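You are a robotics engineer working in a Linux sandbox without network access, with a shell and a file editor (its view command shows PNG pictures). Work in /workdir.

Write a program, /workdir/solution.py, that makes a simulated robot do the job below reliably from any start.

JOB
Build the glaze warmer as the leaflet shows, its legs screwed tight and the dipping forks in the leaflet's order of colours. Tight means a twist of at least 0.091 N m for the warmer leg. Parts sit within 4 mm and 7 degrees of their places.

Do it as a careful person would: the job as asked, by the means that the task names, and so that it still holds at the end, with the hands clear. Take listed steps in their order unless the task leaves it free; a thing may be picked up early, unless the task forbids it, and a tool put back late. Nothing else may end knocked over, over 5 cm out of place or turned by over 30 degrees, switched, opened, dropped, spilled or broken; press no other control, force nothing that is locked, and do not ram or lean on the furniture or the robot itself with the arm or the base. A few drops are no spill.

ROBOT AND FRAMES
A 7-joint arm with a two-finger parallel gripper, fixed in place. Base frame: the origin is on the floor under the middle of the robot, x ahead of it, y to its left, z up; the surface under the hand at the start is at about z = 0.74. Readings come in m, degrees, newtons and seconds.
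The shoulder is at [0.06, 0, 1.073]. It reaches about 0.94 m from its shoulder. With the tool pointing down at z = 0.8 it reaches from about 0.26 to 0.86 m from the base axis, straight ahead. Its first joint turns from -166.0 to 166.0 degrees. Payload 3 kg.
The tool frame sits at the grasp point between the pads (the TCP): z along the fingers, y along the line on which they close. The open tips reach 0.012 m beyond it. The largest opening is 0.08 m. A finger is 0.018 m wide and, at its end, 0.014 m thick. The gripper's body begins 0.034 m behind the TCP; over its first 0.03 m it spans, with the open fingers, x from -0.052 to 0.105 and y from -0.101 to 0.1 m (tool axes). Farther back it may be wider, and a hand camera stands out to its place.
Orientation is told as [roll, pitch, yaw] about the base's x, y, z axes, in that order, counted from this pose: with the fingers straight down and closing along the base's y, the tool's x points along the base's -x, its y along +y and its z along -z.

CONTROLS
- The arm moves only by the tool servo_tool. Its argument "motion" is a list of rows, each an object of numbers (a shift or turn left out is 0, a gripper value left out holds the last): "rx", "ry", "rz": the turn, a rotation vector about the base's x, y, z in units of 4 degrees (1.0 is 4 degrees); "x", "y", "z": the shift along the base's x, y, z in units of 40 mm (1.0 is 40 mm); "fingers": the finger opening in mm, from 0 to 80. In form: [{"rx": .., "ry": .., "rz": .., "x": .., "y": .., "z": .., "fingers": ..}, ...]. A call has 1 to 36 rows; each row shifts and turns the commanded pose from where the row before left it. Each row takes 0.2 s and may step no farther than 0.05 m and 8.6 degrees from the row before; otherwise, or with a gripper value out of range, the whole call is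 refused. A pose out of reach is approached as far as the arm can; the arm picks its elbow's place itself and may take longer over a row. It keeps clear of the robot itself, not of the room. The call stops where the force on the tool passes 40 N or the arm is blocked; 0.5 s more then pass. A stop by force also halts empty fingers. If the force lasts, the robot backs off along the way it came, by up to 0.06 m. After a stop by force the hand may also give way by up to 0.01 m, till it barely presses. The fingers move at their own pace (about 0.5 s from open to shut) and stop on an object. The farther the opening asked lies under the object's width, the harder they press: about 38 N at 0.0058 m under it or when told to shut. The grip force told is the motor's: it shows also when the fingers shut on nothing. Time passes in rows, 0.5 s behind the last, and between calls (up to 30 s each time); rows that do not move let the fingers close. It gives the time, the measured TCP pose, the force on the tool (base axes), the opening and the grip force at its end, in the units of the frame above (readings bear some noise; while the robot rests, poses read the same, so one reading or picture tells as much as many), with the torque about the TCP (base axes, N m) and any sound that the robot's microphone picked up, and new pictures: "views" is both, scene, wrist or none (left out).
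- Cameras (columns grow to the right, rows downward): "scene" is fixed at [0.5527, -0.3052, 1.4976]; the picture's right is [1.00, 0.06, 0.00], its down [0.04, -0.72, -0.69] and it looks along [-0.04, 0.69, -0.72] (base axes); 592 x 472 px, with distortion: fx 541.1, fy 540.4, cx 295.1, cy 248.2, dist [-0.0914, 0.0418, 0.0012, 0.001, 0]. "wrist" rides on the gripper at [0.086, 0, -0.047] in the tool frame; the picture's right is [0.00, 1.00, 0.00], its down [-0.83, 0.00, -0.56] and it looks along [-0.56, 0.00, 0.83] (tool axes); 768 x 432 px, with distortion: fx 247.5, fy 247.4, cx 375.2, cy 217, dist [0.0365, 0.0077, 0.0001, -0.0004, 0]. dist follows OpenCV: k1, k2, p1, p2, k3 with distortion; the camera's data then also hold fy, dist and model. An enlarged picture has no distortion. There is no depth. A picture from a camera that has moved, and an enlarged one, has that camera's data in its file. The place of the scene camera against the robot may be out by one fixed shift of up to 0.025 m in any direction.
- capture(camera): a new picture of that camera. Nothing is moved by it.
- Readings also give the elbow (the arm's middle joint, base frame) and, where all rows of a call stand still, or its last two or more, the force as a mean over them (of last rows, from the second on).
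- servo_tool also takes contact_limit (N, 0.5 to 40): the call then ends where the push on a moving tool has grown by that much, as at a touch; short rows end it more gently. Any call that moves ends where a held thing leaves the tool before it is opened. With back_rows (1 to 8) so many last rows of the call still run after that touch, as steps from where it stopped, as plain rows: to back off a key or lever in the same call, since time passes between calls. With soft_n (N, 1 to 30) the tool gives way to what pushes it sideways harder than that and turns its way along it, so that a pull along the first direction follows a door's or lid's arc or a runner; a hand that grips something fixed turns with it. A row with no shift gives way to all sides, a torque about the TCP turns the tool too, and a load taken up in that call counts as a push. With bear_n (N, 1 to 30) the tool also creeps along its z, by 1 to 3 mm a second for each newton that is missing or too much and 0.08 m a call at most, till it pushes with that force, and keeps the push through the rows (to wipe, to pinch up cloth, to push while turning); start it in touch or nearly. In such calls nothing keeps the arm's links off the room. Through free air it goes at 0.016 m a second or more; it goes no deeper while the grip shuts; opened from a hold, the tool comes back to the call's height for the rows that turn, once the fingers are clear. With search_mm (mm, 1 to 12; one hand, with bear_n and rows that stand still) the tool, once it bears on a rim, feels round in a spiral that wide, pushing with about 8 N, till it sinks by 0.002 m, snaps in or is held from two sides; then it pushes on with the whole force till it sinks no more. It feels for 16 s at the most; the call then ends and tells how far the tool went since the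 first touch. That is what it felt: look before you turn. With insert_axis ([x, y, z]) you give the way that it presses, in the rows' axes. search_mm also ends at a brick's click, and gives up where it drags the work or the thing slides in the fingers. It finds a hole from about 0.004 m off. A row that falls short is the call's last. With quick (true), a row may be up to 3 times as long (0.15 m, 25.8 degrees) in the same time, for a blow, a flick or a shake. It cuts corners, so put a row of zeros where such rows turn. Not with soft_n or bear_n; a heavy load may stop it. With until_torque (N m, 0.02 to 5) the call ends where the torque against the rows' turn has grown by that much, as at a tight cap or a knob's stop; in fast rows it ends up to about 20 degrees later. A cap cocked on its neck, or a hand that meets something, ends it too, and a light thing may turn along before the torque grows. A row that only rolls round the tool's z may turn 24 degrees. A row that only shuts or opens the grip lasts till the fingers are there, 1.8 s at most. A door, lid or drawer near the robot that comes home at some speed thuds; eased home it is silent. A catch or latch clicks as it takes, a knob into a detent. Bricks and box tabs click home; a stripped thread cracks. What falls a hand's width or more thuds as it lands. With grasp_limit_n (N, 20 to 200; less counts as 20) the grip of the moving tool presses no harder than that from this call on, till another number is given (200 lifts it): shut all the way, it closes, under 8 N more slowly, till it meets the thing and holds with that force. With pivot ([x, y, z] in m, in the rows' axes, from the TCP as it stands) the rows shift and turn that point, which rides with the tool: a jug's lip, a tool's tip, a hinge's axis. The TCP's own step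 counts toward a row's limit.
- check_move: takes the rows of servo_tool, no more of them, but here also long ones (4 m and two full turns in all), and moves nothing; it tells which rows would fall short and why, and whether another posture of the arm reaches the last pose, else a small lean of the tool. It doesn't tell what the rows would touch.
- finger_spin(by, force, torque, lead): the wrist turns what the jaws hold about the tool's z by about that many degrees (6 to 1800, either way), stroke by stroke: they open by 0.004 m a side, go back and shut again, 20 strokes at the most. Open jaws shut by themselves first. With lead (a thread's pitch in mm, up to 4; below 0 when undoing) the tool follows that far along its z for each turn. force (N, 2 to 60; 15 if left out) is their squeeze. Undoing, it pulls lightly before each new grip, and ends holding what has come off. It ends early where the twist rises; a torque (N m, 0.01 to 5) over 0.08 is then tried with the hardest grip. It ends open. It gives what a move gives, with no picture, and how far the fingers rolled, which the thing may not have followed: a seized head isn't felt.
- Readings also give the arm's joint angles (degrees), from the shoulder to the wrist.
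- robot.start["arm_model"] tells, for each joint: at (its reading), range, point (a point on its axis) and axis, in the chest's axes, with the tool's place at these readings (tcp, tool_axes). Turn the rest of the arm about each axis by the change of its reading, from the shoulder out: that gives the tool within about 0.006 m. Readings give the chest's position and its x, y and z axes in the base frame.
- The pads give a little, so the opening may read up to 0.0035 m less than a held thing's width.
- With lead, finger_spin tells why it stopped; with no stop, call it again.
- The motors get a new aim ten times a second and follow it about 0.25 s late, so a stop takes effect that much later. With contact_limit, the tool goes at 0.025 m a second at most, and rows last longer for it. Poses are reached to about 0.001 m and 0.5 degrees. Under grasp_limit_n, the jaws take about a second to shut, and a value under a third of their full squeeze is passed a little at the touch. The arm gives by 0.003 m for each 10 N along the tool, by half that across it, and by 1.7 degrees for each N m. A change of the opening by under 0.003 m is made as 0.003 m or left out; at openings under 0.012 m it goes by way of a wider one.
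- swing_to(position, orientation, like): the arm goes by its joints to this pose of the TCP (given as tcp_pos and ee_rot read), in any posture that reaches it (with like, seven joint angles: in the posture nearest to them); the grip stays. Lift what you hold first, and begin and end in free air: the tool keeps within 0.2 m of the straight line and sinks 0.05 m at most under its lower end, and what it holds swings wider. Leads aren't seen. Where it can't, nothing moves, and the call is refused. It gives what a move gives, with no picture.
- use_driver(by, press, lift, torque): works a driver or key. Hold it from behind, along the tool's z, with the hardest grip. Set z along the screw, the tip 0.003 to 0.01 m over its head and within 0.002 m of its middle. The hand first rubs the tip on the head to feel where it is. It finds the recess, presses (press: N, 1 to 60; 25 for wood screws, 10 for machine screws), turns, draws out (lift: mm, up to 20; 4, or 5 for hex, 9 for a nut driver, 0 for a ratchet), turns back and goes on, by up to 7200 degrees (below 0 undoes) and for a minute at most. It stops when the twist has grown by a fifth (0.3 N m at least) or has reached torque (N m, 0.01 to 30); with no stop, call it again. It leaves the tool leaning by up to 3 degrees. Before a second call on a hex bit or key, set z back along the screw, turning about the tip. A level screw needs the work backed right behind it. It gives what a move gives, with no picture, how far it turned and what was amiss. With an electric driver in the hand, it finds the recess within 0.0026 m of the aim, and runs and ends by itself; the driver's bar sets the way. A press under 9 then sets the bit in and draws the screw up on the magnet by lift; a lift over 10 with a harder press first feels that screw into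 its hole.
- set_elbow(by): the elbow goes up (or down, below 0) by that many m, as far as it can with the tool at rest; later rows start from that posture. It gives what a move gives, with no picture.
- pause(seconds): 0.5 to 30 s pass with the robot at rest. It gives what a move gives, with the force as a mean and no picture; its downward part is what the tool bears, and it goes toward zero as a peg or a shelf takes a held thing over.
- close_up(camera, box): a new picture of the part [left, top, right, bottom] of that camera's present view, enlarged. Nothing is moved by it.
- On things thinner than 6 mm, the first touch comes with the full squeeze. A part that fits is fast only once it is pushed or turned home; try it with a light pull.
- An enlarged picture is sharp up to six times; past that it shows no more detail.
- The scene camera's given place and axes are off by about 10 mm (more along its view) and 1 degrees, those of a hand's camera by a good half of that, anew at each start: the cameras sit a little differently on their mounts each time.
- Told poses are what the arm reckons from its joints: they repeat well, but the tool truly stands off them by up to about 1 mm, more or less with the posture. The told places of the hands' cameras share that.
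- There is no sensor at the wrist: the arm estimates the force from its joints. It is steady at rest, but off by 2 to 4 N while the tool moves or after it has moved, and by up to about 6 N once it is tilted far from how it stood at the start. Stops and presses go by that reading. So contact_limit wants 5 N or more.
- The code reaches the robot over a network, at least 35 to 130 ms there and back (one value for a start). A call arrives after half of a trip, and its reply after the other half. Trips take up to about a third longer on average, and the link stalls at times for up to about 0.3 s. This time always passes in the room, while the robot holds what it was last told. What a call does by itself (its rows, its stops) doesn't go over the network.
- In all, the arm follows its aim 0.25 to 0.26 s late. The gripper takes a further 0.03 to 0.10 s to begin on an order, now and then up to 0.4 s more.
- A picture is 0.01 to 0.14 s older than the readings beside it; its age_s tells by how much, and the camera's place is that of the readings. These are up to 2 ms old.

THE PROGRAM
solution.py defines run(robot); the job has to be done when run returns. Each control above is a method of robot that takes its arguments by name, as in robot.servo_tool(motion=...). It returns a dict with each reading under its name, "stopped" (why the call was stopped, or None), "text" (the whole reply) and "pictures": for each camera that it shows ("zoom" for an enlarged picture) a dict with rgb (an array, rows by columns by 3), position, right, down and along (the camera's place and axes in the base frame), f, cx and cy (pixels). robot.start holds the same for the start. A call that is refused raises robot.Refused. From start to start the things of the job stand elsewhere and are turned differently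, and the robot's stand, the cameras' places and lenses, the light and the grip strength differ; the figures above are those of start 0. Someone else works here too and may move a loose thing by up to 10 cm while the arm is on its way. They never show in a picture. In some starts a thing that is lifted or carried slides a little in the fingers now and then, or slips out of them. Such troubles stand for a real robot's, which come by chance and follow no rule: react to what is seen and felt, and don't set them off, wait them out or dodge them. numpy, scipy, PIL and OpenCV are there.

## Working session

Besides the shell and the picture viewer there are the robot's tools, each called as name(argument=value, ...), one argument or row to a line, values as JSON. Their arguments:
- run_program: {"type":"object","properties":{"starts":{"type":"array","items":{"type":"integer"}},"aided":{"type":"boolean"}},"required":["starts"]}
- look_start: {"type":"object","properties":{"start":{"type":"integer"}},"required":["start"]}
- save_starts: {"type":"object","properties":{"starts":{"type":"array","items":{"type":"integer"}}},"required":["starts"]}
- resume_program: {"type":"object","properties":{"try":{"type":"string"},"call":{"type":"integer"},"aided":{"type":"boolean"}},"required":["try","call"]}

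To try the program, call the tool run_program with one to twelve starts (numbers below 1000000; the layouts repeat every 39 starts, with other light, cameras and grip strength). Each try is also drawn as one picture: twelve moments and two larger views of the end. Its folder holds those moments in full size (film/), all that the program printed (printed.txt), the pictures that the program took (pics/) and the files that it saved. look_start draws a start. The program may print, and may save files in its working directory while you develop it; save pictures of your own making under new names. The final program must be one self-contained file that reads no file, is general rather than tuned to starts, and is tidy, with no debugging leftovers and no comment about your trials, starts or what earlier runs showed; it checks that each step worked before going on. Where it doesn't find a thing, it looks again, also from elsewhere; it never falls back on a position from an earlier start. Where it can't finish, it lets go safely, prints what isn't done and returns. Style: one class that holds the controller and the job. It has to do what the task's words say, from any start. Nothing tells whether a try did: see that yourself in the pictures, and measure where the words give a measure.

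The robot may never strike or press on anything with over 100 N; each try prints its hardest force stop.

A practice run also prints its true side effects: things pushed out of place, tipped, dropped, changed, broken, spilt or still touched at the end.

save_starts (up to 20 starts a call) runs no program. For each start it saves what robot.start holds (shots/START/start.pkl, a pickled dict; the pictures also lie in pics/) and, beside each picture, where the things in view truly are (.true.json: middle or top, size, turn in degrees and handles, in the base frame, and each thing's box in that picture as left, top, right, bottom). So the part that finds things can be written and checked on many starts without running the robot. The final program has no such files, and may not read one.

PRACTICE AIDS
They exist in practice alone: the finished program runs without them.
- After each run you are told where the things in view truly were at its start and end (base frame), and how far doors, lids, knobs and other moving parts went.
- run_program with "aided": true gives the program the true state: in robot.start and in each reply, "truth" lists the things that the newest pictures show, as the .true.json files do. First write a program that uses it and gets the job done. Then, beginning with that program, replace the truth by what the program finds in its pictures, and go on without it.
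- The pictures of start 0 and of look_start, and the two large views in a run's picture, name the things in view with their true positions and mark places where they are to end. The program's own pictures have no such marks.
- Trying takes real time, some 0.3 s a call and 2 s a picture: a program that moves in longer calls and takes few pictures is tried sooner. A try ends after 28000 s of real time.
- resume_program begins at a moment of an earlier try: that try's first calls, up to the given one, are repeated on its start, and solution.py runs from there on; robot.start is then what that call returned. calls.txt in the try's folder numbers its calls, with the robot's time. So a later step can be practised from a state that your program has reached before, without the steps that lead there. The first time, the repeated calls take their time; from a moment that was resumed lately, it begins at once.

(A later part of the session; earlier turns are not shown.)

run_program(
  starts=[4,5,7,8,9,10,11,12,13,14,29,37],
)

```text
start 4: the program ran to its end; ended at 878 s after 312 calls; force stops 0; side effects: none; picture: runs/016_start4/film.png
truly, at the start (base frame, m): warmer base middle [0.357, 0.385, 0.758], turned -45.0 degrees; candle holder middle [0.234, 0.531, 0.759], turned -69.0 degrees; tealight middle [0.154, 0.602, 0.758], turned -102.0 degrees; wind screen middle [0.191, 0.752, 0.766], turned 115.0 degrees; top plate middle [0.277, 0.663, 0.766], turned -45.0 degrees; glaze pot middle [0.703, 0.262, 0.775], turned 65.0 degrees; glaze pot lid middle [0.458, 0.522, 0.765], turned 97.0 degrees; dip cup middle [0.513, 0.245, 0.767], turned 134.0 degrees; dip cup middle [0.639, 0.15, 0.767], turned -70.0 degrees; blue dipping fork middle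 [0.525, 0.14, 0.811], turned -45.0 degrees; green dipping fork middle [0.461, 0.203, 0.811], turned -45.0 degrees; yellow dipping fork middle [0.557, 0.108, 0.811], turned -45.0 degrees; pink dipping fork middle [0.493, 0.171, 0.811], turned -45.0 degrees; warmer leg middle [0.08, 0.585, 0.798], turned -45.0 degrees; warmer leg middle [0.111, 0.553, 0.798], turned -45.0 degrees; warmer leg middle [0.143, 0.521, 0.798], turned -45.0 degrees
truly, at the end (base frame, m): warmer base middle [0.357, 0.384, 0.758], turned -45.0 degrees; top plate middle [0.331, 0.409, 0.829], turned -46.0 degrees; glaze pot middle [0.3, 0.441, 0.842], turned -45.0 degrees; glaze pot lid middle [0.318, 0.423, 0.877], turned 71.0 degrees; dip cup middle [0.396, 0.297, 0.776], turned 70.0 degrees; dip cup middle [0.445, 0.345, 0.776], turned -141.0 degrees; blue dipping fork middle [0.342, 0.337, 0.83], turned -1.0 degrees; green dipping fork middle [0.362, 0.356, 0.83], turned 0.0 degrees; yellow dipping fork middle [0.381, 0.377, 0.83], turned -8.0 degrees; pink dipping fork middle [0.402, 0.396, 0.83], turned -21.0 degrees; warmer leg middle [0.379, 0.423, 0.799], turned 3.0 degrees; warmer leg middle [0.318, 0.362, 0.799], turned 6.0 degrees; warmer leg middle [0.257, 0.422, 0.799], turned 16.0 degrees; beech work board middle [0.396, 0.424, 0.745], turned -45.0 degrees; fork block middle [0.509, 0.155, 0.781], turned -45.0 degrees; warmer leaflet middle [0.651, 0.603, 0.873], turned -41.0 degrees

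start 5: the program ran to its end; ended at 207 s after 63 calls; force stops 0; side effects: warmer leg2 is still touched; picture: runs/016_start5/film.png
truly, at the start (base frame, m): warmer base middle [0.465, 0.403, 0.758], turned -38.0 degrees; candle holder middle [0.376, 0.6, 0.759], turned -43.0 degrees; tealight middle [0.319, 0.653, 0.758], turned -43.0 degrees; wind screen middle [0.244, 0.737, 0.766], turned -103.0 degrees; top plate middle [0.409, 0.727, 0.766], turned -43.0 degrees; glaze pot middle [0.77, 0.434, 0.775], turned 132.0 degrees; glaze pot lid middle [0.578, 0.537, 0.765], turned 98.0 degrees; dip cup middle [0.741, 0.313, 0.767], turned -172.0 degrees; dip cup middle [0.857, 0.34, 0.767], turned -134.0 degrees; blue dipping fork middle [0.672, 0.211, 0.811], turned -43.0 degrees; green dipping fork middle [0.607, 0.272, 0.811], turned -43.0 degrees; yellow dipping fork middle [0.705, 0.18, 0.811], turned -43.0 degrees; pink dipping fork middle [0.639, 0.241, 0.811], turned -43.0 degrees; warmer leg middle [0.214, 0.643, 0.798], turned -43.0 degrees; warmer leg middle [0.246, 0.612, 0.798], turned -43.0 degrees; warmer leg middle [0.279, 0.581, 0.798], turned -43.0 degrees
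truly, at the end (base frame, m): warmer base middle [0.465, 0.403, 0.758], turned -38.0 degrees; candle holder middle [0.376, 0.6, 0.759], turned -43.0 degrees; tealight middle [0.319, 0.653, 0.758], turned -43.0 degrees; wind screen middle [0.244, 0.737, 0.766], turned -103.0 degrees; top plate middle [0.409, 0.727, 0.766], turned -43.0 degrees; glaze pot middle [0.77, 0.434, 0.775], turned 132.0 degrees; glaze pot lid middle [0.578, 0.537, 0.765], turned 98.0 degrees; dip cup middle [0.741, 0.313, 0.767], turned -172.0 degrees; dip cup middle [0.858, 0.34, 0.767], turned -134.0 degrees; blue dipping fork middle [0.672, 0.211, 0.811], turned -43.0 degrees; green dipping fork middle [0.607, 0.272, 0.811], turned -43.0 degrees; yellow dipping fork middle [0.705, 0.18, 0.811], turned -43.0 degrees; pink dipping fork middle [0.639, 0.241, 0.811], turned -43.0 degrees; warmer leg middle [0.24, 0.631, 0.798], turned -36.0 degrees; warmer leg middle [0.277, 0.604, 0.798], turned -36.0 degrees; warmer leg middle [0.402, 0.51, 0.802], turned 6.0 degrees
EXC RuntimeError('the leg slipped out of the fingers')

start 7: the program ran to its end; ended at 908 s after 317 calls; force stops 0; side effects: none; picture: runs/016_start7/film.png
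truly, at the start (base frame, m): warmer base middle [0.625, 0.02, 0.758], turned -90.0 degrees; candle holder middle [0.66, 0.22, 0.759], turned -179.0 degrees; tealight middle [0.65, 0.288, 0.758], turned -90.0 degrees; wind screen middle [0.65, 0.385, 0.766], turned -111.0 degrees; top plate middle [0.765, 0.273, 0.766], turned -90.0 degrees; glaze pot middle [0.788, -0.25, 0.775], turned -117.0 degrees; glaze pot lid middle [0.761, 0.101, 0.765], turned -154.0 degrees; dip cup middle [0.665, -0.19, 0.767], turned -90.0 degrees; dip cup middle [0.665, -0.29, 0.767], turned -90.0 degrees; blue dipping fork middle [0.57, -0.272, 0.811], turned -90.0 degrees; green dipping fork middle [0.57, -0.182, 0.811], turned -90.0 degrees; yellow dipping fork middle [0.57, -0.317, 0.811], turned -90.0 degrees; pink dipping fork middle [0.57, -0.227, 0.811], turned -90.0 degrees; warmer leg middle [0.57, 0.358, 0.798], turned -90.0 degrees; warmer leg middle [0.57, 0.313, 0.798], turned -90.0 degrees; warmer leg middle [0.57, 0.268, 0.798], turned -90.0 degrees
truly, at the end (base frame, m): warmer base middle [0.624, 0.019, 0.758], turned -90.0 degrees; wind screen middle [0.623, 0.073, 0.782], turned -141.0 degrees; top plate middle [0.623, 0.055, 0.829], turned -90.0 degrees; glaze pot middle [0.624, 0.1, 0.842], turned -90.0 degrees; glaze pot lid middle [0.624, 0.074, 0.877], turned 56.0 degrees; dip cup middle [0.591, -0.07, 0.776], turned -140.0 degrees; dip cup middle [0.659, -0.07, 0.776], turned -90.0 degrees; blue dipping fork middle [0.58, -0.004, 0.83], turned -40.0 degrees; green dipping fork middle [0.609, -0.003, 0.83], turned -44.0 degrees; yellow dipping fork middle [0.636, -0.004, 0.83], turned -61.0 degrees; pink dipping fork middle [0.664, -0.004, 0.83],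 turned -71.0 degrees; warmer leg middle [0.667, 0.032, 0.799], turned -43.0 degrees; warmer leg middle [0.581, 0.031, 0.799], turned -50.0 degrees; warmer leg middle [0.58, 0.117, 0.799], turned -41.0 degrees; beech work board middle [0.68, 0.02, 0.745], turned -90.0 degrees; fork block middle [0.57, -0.25, 0.781], turned -90.0 degrees

start 8: the program ran to its end; ended at 883 s after 336 calls; force stops 0; side effects: none; picture: runs/016_start8/film.png
truly, at the start (base frame, m): warmer base middle [0.463, 0.353, 0.758], turned -43.0 degrees; candle holder middle [0.3, 0.555, 0.759], turned 116.0 degrees; tealight middle [0.255, 0.705, 0.758], turned 123.0 degrees; wind screen middle [0.206, 0.64, 0.766], turned 58.0 degrees; top plate middle [0.373, 0.628, 0.766], turned -43.0 degrees; glaze pot middle [0.797, 0.262, 0.775], turned 140.0 degrees; glaze pot lid middle [0.587, 0.43, 0.765], turned -143.0 degrees; dip cup middle [0.643, 0.239, 0.767], turned -43.0 degrees; dip cup middle [0.769, 0.125, 0.767], turned 120.0 degrees; blue dipping fork middle [0.639, 0.113, 0.811], turned -43.0 degrees; green dipping fork middle [0.573, 0.175, 0.811], turned -43.0 degrees; yellow dipping fork middle [0.672, 0.083, 0.811], turned -43.0 degrees; pink dipping fork middle [0.606, 0.144, 0.811], turned -43.0 degrees; warmer leg middle [0.179, 0.544, 0.798], turned -43.0 degrees; warmer leg middle [0.211, 0.513, 0.798], turned -43.0 degrees; warmer leg middle [0.244, 0.482, 0.798], turned -43.0 degrees
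truly, at the end (base frame, m): warmer base middle [0.462, 0.352, 0.758], turned -43.0 degrees; wind screen middle [0.421, 0.388, 0.782], turned 25.0 degrees; top plate middle [0.435, 0.376, 0.829], turned -44.0 degrees; glaze pot middle [0.403, 0.406, 0.842], turned -44.0 degrees; glaze pot lid middle [0.421, 0.388, 0.877], turned -168.0 degrees; dip cup middle [0.505, 0.265, 0.776], turned -125.0 degrees; dip cup middle [0.551, 0.316, 0.776], turned 117.0 degrees; blue dipping fork middle [0.449, 0.304, 0.83], turned -8.0 degrees; green dipping fork middle [0.468, 0.324, 0.83], turned 3.0 degrees; yellow dipping fork middle [0.487, 0.345, 0.83], turned -6.0 degrees; pink dipping fork middle [0.506, 0.365, 0.83], turned -6.0 degrees; warmer leg middle [0.482, 0.391, 0.799], turned 2.0 degrees; warmer leg middle [0.424, 0.328, 0.799], turned -15.0 degrees; warmer leg middle [0.419, 0.45, 0.799], turned -6.0 degrees; warmer leg middle [0.361, 0.387, 0.799], turned -4.0 degrees; beech work board middle [0.5, 0.393, 0.745], turned -43.0 degrees

start 9: the program ran to its end; ended at 78 s after 35 calls; force stops 0; side effects: warmer leg3 is still touched; picture: runs/016_start9/film.png
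truly, at the start (base frame, m): warmer base middle [0.472, 0.415, 0.758], turned 135.0 degrees; candle holder middle [0.257, 0.753, 0.759], turned -45.0 degrees; tealight middle [0.32, 0.803, 0.758], turned 130.0 degrees; wind screen middle [0.308, 0.684, 0.766], turned -12.0 degrees; top plate middle [0.421, 0.739, 0.766], turned -47.0 degrees; glaze pot middle [0.822, 0.351, 0.775], turned 36.0 degrees; glaze pot lid middle [0.59, 0.583, 0.765], turned 140.0 degrees; dip cup middle [0.675, 0.326, 0.767], turned -47.0 degrees; dip cup middle [0.734, 0.261, 0.767], turned -47.0 degrees; blue dipping fork middle [0.653, 0.208, 0.811], turned -47.0 degrees; green dipping fork middle [0.591, 0.274, 0.811], turned -47.0 degrees; yellow dipping fork middle [0.684, 0.176, 0.811], turned -47.0 degrees; pink dipping fork middle [0.622, 0.241, 0.811], turned -47.0 degrees; warmer leg middle [0.221, 0.667, 0.798], turned -47.0 degrees; warmer leg middle [0.252, 0.634, 0.798], turned -47.0 degrees; warmer leg middle [0.283, 0.601, 0.798], turned -47.0 degrees
truly, at the end (base frame, m): warmer base middle [0.472, 0.415, 0.758], turned 135.0 degrees; candle holder middle [0.257, 0.753, 0.759], turned -45.0 degrees; tealight middle [0.32, 0.803, 0.758], turned 130.0 degrees; wind screen middle [0.308, 0.684, 0.766], turned -12.0 degrees; top plate middle [0.421, 0.739, 0.766], turned -47.0 degrees; glaze pot middle [0.822, 0.351, 0.775], turned 36.0 degrees; glaze pot lid middle [0.59, 0.583, 0.765], turned 140.0 degrees; dip cup middle [0.675, 0.326, 0.767], turned -47.0 degrees; dip cup middle [0.734, 0.261, 0.767], turned -47.0 degrees; blue dipping fork middle [0.653, 0.208, 0.811], turned -47.0 degrees; green dipping fork middle [0.591, 0.274, 0.811], turned -47.0 degrees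; yellow dipping fork middle [0.684, 0.176, 0.811], turned -47.0 degrees; pink dipping fork middle [0.622, 0.241, 0.811], turned -47.0 degrees; warmer leg middle [0.221, 0.667, 0.798], turned -47.0 degrees; warmer leg middle [0.252, 0.634, 0.798], turned -47.0 degrees; warmer leg middle [0.283, 0.601, 0.798], turned -47.0 degrees
EXC RuntimeError('the leg slipped out of the fingers')

start 10: the program ran to its end; ended at 882 s after 327 calls; force stops 0; side effects: none; picture: runs/016_start10/film.png
truly, at the start (base frame, m): warmer base middle [0.493, 0.325, 0.758], turned -45.0 degrees; candle holder middle [0.377, 0.478, 0.759], turned -45.0 degrees; tealight middle [0.325, 0.513, 0.758], turned 132.0 degrees; wind screen middle [0.306, 0.675, 0.766], turned 58.0 degrees; top plate middle [0.415, 0.603, 0.766], turned -45.0 degrees; glaze pot middle [0.74, 0.284, 0.775], turned -76.0 degrees; glaze pot lid middle [0.617, 0.394, 0.765], turned -179.0 degrees; dip cup middle [0.796, 0.177, 0.767], turned -48.0 degrees; dip cup middle [0.762, 0.092, 0.767], turned -46.0 degrees; blue dipping fork middle [0.66, 0.078, 0.811], turned -45.0 degrees; green dipping fork middle [0.596, 0.142, 0.811], turned -45.0 degrees; yellow dipping fork middle [0.691, 0.046, 0.811], turned -45.0 degrees; pink dipping fork middle [0.628, 0.11, 0.811], turned -45.0 degrees; warmer leg middle [0.217, 0.526, 0.798], turned -45.0 degrees; warmer leg middle [0.248, 0.494, 0.798], turned -45.0 degrees; warmer leg middle [0.28, 0.462, 0.798], turned -45.0 degrees
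truly, at the end (base frame, m): warmer base middle [0.491, 0.323, 0.758], turned -45.0 degrees; wind screen middle [0.452, 0.361, 0.782], turned 0.0 degrees; top plate middle [0.465, 0.348, 0.829], turned -46.0 degrees; glaze pot middle [0.442, 0.34, 0.842], turned 65.0 degrees; glaze pot lid middle [0.453, 0.363, 0.877], turned 155.0 degrees; dip cup middle [0.531, 0.236, 0.776], turned 167.0 degrees; dip cup middle [0.578, 0.284, 0.776], turned -112.0 degrees; blue dipping fork middle [0.475, 0.276, 0.83], turned -11.0 degrees; green dipping fork middle [0.495, 0.296, 0.83], turned -1.0 degrees; yellow dipping fork middle [0.516, 0.315, 0.83], turned -1.0 degrees; pink dipping fork middle [0.536, 0.334, 0.83], turned -9.0 degrees; warmer leg middle [0.513, 0.362, 0.799], turned 18.0 degrees; warmer leg middle [0.452, 0.301, 0.799], turned -9.0 degrees; warmer leg middle [0.391, 0.362, 0.799], turned -1.0 degrees; beech work board middle [0.532, 0.364, 0.745], turned -45.0 degrees; fork block middle [0.644, 0.094, 0.781], turned -45.0 degrees

start 11: the program ran to its end; ended at 901 s after 335 calls; force stops 0; side effects: none; picture: runs/016_start11/film.png
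truly, at the start (base frame, m): warmer base middle [0.561, 0.381, 0.758], turned -46.0 degrees; candle holder middle [0.448, 0.536, 0.759], turned -46.0 degrees; tealight middle [0.359, 0.621, 0.758], turned 42.0 degrees; wind screen middle [0.304, 0.685, 0.766], turned -32.0 degrees; top plate middle [0.487, 0.661, 0.766], turned -46.0 degrees; glaze pot middle [0.915, 0.294, 0.775], turned 158.0 degrees; glaze pot lid middle [0.69, 0.456, 0.765], turned 33.0 degrees; dip cup middle [0.735, 0.257, 0.767], turned -46.0 degrees; dip cup middle [0.784, 0.196, 0.767], turned -11.0 degrees; blue dipping fork middle [0.724, 0.132, 0.811], turned -46.0 degrees; green dipping fork middle [0.662, 0.197, 0.811], turned -46.0 degrees; yellow dipping fork middle [0.755, 0.1, 0.811], turned -46.0 degrees; pink dipping fork middle [0.693, 0.164, 0.811], turned -46.0 degrees; warmer leg middle [0.288, 0.587, 0.798], turned -46.0 degrees; warmer leg middle [0.319, 0.554, 0.798], turned -46.0 degrees; warmer leg middle [0.35, 0.522, 0.798], turned -46.0 degrees
truly, at the end (base frame, m): warmer base middle [0.56, 0.379, 0.758], turned -46.0 degrees; top plate middle [0.534, 0.405, 0.829], turned -46.0 degrees; glaze pot middle [0.502, 0.437, 0.842], turned -46.0 degrees; glaze pot lid middle [0.521, 0.419, 0.877], turned 7.0 degrees; dip cup middle [0.598, 0.291, 0.776], turned 159.0 degrees; dip cup middle [0.647, 0.338, 0.776], turned -36.0 degrees; blue dipping fork middle [0.545, 0.333, 0.83], turned -12.0 degrees; green dipping fork middle [0.565, 0.352, 0.83], turned -2.0 degrees; yellow dipping fork middle [0.584, 0.372, 0.83], turned -11.0 degrees; pink dipping fork middle [0.605, 0.391, 0.83], turned -11.0 degrees; warmer leg middle [0.583, 0.418, 0.799], turned 9.0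 degrees; warmer leg middle [0.521, 0.358, 0.799], turned -11.0 degrees; warmer leg middle [0.523, 0.48, 0.799], turned -3.0 degrees; warmer leg middle [0.461, 0.42, 0.799], turned -2.0 degrees; beech work board middle [0.601, 0.419, 0.745], turned -46.0 degrees; fork block middle [0.708, 0.148, 0.781], turned -46.0 degrees

start 12: the program ran to its end; ended at 916 s after 335 calls; force stops 0; side effects: none; picture: runs/016_start12/film.png
truly, at the start (base frame, m): warmer base middle [0.499, 0.456, 0.758], turned -45.0 degrees; candle holder middle [0.246, 0.727, 0.759], turned 83.0 degrees; tealight middle [0.343, 0.622, 0.758], turned 123.0 degrees; wind screen middle [0.284, 0.797, 0.766], turned -47.0 degrees; top plate middle [0.419, 0.734, 0.766], turned -45.0 degrees; glaze pot middle [0.775, 0.423, 0.775], turned -62.0 degrees; glaze pot lid middle [0.59, 0.591, 0.765], turned 29.0 degrees; dip cup middle [0.675, 0.336, 0.767], turned -45.0 degrees; dip cup middle [0.757, 0.238, 0.767], turned 71.0 degrees; blue dipping fork middle [0.666, 0.21, 0.811], turned -45.0 degrees; green dipping fork middle [0.603, 0.274, 0.811], turned -45.0 degrees; yellow dipping fork middle [0.698, 0.179, 0.811], turned -45.0 degrees; pink dipping fork middle [0.635, 0.242, 0.811], turned -45.0 degrees; warmer leg middle [0.221, 0.656, 0.798], turned -45.0 degrees; warmer leg middle [0.253, 0.624, 0.798], turned -45.0 degrees; warmer leg middle [0.285, 0.592, 0.798], turned -45.0 degrees
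truly, at the end (base frame, m): warmer base middle [0.497, 0.454, 0.758], turned -45.0 degrees; top plate middle [0.471, 0.479, 0.829], turned -46.0 degrees; glaze pot middle [0.44, 0.511, 0.842], turned -45.0 degrees; glaze pot lid middle [0.458, 0.492, 0.877], turned -6.0 degrees; dip cup middle [0.535, 0.367, 0.776], turned 170.0 degrees; dip cup middle [0.585, 0.415, 0.776], turned -3.0 degrees; blue dipping fork middle [0.482, 0.406, 0.83], turned 0.0 degrees; green dipping fork middle [0.501, 0.426, 0.83], turned 0.0 degrees; yellow dipping fork middle [0.521, 0.446, 0.83], turned -21.0 degrees; pink dipping fork middle [0.541, 0.466, 0.83], turned -21.0 degrees; warmer leg middle [0.519, 0.493, 0.799], turned 7.0 degrees; warmer leg middle [0.458, 0.432, 0.799], turned -2.0 degrees; warmer leg middle [0.458, 0.554, 0.799], turned 6.0 degrees; warmer leg middle [0.397, 0.493, 0.799], turned 7.0 degrees; beech work board middle [0.537, 0.495, 0.745], turned -45.0 degrees; fork block middle [0.651, 0.226, 0.781], turned -45.0 degrees

start 13: the program ran to its end; ended at 898 s after 317 calls; force stops 0; side effects: none; picture: runs/016_start13/film.png
truly, at the start (base frame, m): warmer base middle [0.492, 0.388, 0.758], turned -44.0 degrees; candle holder middle [0.33, 0.747, 0.759], turned 146.0 degrees; tealight middle [0.321, 0.573, 0.758], turned -118.0 degrees; wind screen middle [0.26, 0.651, 0.766], turned -44.0 degrees; top plate middle [0.41, 0.665, 0.766], turned -44.0 degrees; glaze pot middle [0.826, 0.279, 0.775], turned -31.0 degrees; glaze pot lid middle [0.623, 0.492, 0.765], turned -128.0 degrees; dip cup middle [0.67, 0.27, 0.767], turned -44.0 degrees; dip cup middle [0.741, 0.2, 0.767], turned -44.0 degrees; blue dipping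 fork middle [0.662, 0.144, 0.811], turned -44.0 degrees; green dipping fork middle [0.598, 0.207, 0.811], turned -44.0 degrees; yellow dipping fork middle [0.694, 0.113, 0.811], turned -44.0 degrees; pink dipping fork middle [0.63, 0.176, 0.811], turned -44.0 degrees; warmer leg middle [0.213, 0.585, 0.798], turned -44.0 degrees; warmer leg middle [0.245, 0.554, 0.798], turned -44.0 degrees; warmer leg middle [0.277, 0.522, 0.798], turned -44.0 degrees
truly, at the end (base frame, m): warmer base middle [0.491, 0.388, 0.758], turned -45.0 degrees; top plate middle [0.465, 0.412, 0.829], turned -46.0 degrees; glaze pot middle [0.436, 0.444, 0.842], turned -46.0 degrees; glaze pot lid middle [0.453, 0.426, 0.877], turned -164.0 degrees; dip cup middle [0.531, 0.301, 0.776], turned 171.0 degrees; dip cup middle [0.579, 0.349, 0.776], turned -59.0 degrees; blue dipping fork middle [0.476, 0.34, 0.83], turned -10.0 degrees; green dipping fork middle [0.495, 0.36, 0.83], turned 0.0 degrees; yellow dipping fork middle [0.516, 0.379, 0.83], turned -10.0 degrees; pink dipping fork middle [0.536, 0.399, 0.83], turned -19.0 degrees; warmer leg middle [0.513, 0.426, 0.799], turned 4.0 degrees; warmer leg middle [0.452, 0.366, 0.799], turned -6.0 degrees; warmer leg middle [0.452, 0.487, 0.799], turned 2.0 degrees; warmer leg middle [0.391, 0.426, 0.799], turned 3.0 degrees; beech work board middle [0.531, 0.427, 0.745], turned -44.0 degrees; fork block middle [0.646, 0.16, 0.781], turned -44.0 degrees

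start 14: the program ran to its end; ended at 871 s after 310 calls; force stops 0; side effects: none; picture: runs/016_start14/film.png
truly, at the start (base frame, m): warmer base middle [0.499, 0.315, 0.758], turned -45.0 degrees; candle holder middle [0.339, 0.519, 0.759], turned 121.0 degrees; tealight middle [0.166, 0.54, 0.758], turned -44.0 degrees; wind screen middle [0.287, 0.666, 0.766], turned 71.0 degrees; top plate middle [0.419, 0.593, 0.766], turned -45.0 degrees; glaze pot middle [0.82, 0.241, 0.775], turned -131.0 degrees; glaze pot lid middle [0.561, 0.45, 0.765], turned 130.0 degrees; dip cup middle [0.675, 0.194, 0.767], turned -45.0 degrees; dip cup middle [0.797, 0.087, 0.767], turned 37.0 degrees; blue dipping fork middle [0.666, 0.069, 0.811], turned -45.0 degrees; green dipping fork middle [0.603, 0.133, 0.811], turned -45.0 degrees; yellow dipping fork middle [0.698, 0.037, 0.811], turned -45.0 degrees; pink dipping fork middle [0.635, 0.101, 0.811], turned -45.0 degrees; warmer leg middle [0.221, 0.514, 0.798], turned -45.0 degrees; warmer leg middle [0.253, 0.483, 0.798], turned -45.0 degrees; warmer leg middle [0.285, 0.451, 0.798], turned -45.0 degrees
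truly, at the end (base frame, m): warmer base middle [0.5, 0.316, 0.758], turned -45.0 degrees; wind screen middle [0.461, 0.355, 0.782], turned 46.0 degrees; top plate middle [0.474, 0.341, 0.829], turned -46.0 degrees; glaze pot middle [0.443, 0.373, 0.842], turned -46.0 degrees; glaze pot lid middle [0.461, 0.355, 0.877], turned -35.0 degrees; dip cup middle [0.539, 0.228, 0.776], turned 160.0 degrees; dip cup middle [0.587, 0.276, 0.776], turned 62.0 degrees; blue dipping fork middle [0.484, 0.269, 0.83], turned -11.0 degrees; green dipping fork middle [0.504, 0.288, 0.83], turned -1.0 degrees; yellow dipping fork middle [0.525, 0.308, 0.83], turned 0.0 degrees; pink dipping fork middle [0.545, 0.327, 0.83], turned -10.0 degrees; warmer leg middle [0.522, 0.354, 0.799], turned 9.0 degrees; warmer leg middle [0.461, 0.294, 0.799], turned -13.0 degrees; warmer leg middle [0.461, 0.416, 0.799], turned -3.0 degrees; warmer leg middle [0.4, 0.355, 0.799], turned -4.0 degrees; beech work board middle [0.538, 0.354, 0.745], turned -45.0 degrees

start 29: the program ran to its end; ended at 940 s after 344 calls; force stops 0; side effects: none; picture: runs/016_start29/film.png
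truly, at the start (base frame, m): warmer base middle [0.535, 0.259, 0.758], turned 136.0 degrees; candle holder middle [0.383, 0.43, 0.759], turned 138.0 degrees; tealight middle [0.355, 0.482, 0.758], turned -44.0 degrees; wind screen middle [0.313, 0.605, 0.766], turned -165.0 degrees; top plate middle [0.446, 0.554, 0.766], turned -44.0 degrees; glaze pot middle [0.914, 0.162, 0.775], turned -62.0 degrees; glaze pot lid middle [0.582, 0.415, 0.765], turned -151.0 degrees; dip cup middle [0.805, 0.063, 0.767], turned -7.0 degrees; dip cup middle [0.771, 0.231, 0.767], turned 122.0 degrees; blue dipping fork middle [0.701, 0.033, 0.811], turned -44.0 degrees; green dipping fork middle [0.637, 0.096, 0.811], turned -44.0 degrees; yellow dipping fork middle [0.733, 0.002, 0.811], turned -44.0 degrees; pink dipping fork middle [0.669, 0.065, 0.811], turned -44.0 degrees; warmer leg middle [0.25, 0.473, 0.798], turned -44.0 degrees; warmer leg middle [0.282, 0.441, 0.798], turned -44.0 degrees; warmer leg middle [0.314, 0.41, 0.798], turned -44.0 degrees
truly, at the end (base frame, m): warmer base middle [0.535, 0.258, 0.758], turned 135.0 degrees; wind screen middle [0.574, 0.219, 0.782], turned 151.0 degrees; top plate middle [0.559, 0.232, 0.829], turned 136.0 degrees; glaze pot middle [0.591, 0.201, 0.842], turned 136.0 degrees; glaze pot lid middle [0.573, 0.219, 0.877], turned -165.0 degrees; dip cup middle [0.447, 0.297, 0.776], turned 99.0 degrees; dip cup middle [0.495, 0.345, 0.776], turned -142.0 degrees; blue dipping fork middle [0.546, 0.303, 0.83], turned -9.0 degrees; green dipping fork middle [0.526, 0.283, 0.83], turned 1.0 degrees; yellow dipping fork middle [0.507, 0.262, 0.83], turned 1.0 degrees; pink dipping fork middle [0.487, 0.243, 0.83], turned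 -8.0 degrees; warmer leg middle [0.513, 0.219, 0.799], turned -2.0 degrees; warmer leg middle [0.573, 0.28, 0.799], turned -19.0 degrees; warmer leg middle [0.574, 0.158, 0.799], turned 56.0 degrees; warmer leg middle [0.634, 0.219, 0.799], turned -26.0 degrees; beech work board middle [0.568, 0.316, 0.745], turned -44.0 degrees

start 37: the program ran to its end; ended at 917 s after 345 calls; force stops 0; side effects: none; picture: runs/016_start37/film.png
truly, at the start (base frame, m): warmer base middle [0.561, 0.301, 0.758], turned -46.0 degrees; candle holder middle [0.393, 0.505, 0.759], turned 106.0 degrees; tealight middle [0.3, 0.577, 0.758], turned 35.0 degrees; wind screen middle [0.341, 0.641, 0.766], turned -72.0 degrees; top plate middle [0.486, 0.58, 0.766], turned -46.0 degrees; glaze pot middle [0.929, 0.187, 0.775], turned -69.0 degrees; glaze pot lid middle [0.622, 0.465, 0.765], turned 141.0 degrees; dip cup middle [0.701, 0.178, 0.767], turned 16.0 degrees; dip cup middle [0.774, 0.113, 0.767], turned -6.0 degrees; blue dipping fork middle [0.723, 0.052, 0.811], turned -46.0 degrees; green dipping fork middle [0.661, 0.117, 0.811], turned -46.0 degrees; yellow dipping fork middle [0.754, 0.019, 0.811], turned -46.0 degrees; pink dipping fork middle [0.692, 0.084, 0.811], turned -46.0 degrees; warmer leg middle [0.287, 0.506, 0.798], turned -46.0 degrees; warmer leg middle [0.318, 0.474, 0.798], turned -46.0 degrees; warmer leg middle [0.349, 0.441, 0.798], turned -46.0 degrees
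truly, at the end (base frame, m): warmer base middle [0.559, 0.299, 0.758], turned -46.0 degrees; top plate middle [0.533, 0.324, 0.829], turned -46.0 degrees; glaze pot middle [0.503, 0.356, 0.842], turned -46.0 degrees; glaze pot lid middle [0.521, 0.338, 0.877], turned 84.0 degrees; dip cup middle [0.598, 0.21, 0.776], turned -41.0 degrees; dip cup middle [0.646, 0.257, 0.776], turned -22.0 degrees; blue dipping fork middle [0.543, 0.253, 0.83], turned -21.0 degrees; green dipping fork middle [0.564, 0.271, 0.83], turned -1.0 degrees; yellow dipping fork middle [0.584, 0.291, 0.83], turned -2.0 degrees; pink dipping fork middle [0.604, 0.31, 0.83], turned -11.0 degrees; warmer leg middle [0.582, 0.337, 0.799], turned 3.0 degrees; warmer leg middle [0.52, 0.278, 0.799], turned -18.0 degrees; warmer leg middle [0.46, 0.34, 0.799], turned -8.0 degrees; beech work board middle [0.6, 0.339, 0.745], turned -46.0 degrees; fork block middle [0.708, 0.068, 0.781], turned -46.0 degrees; warmer leaflet middle [0.839, 0.541, 0.873], turned -41.0 degrees
```

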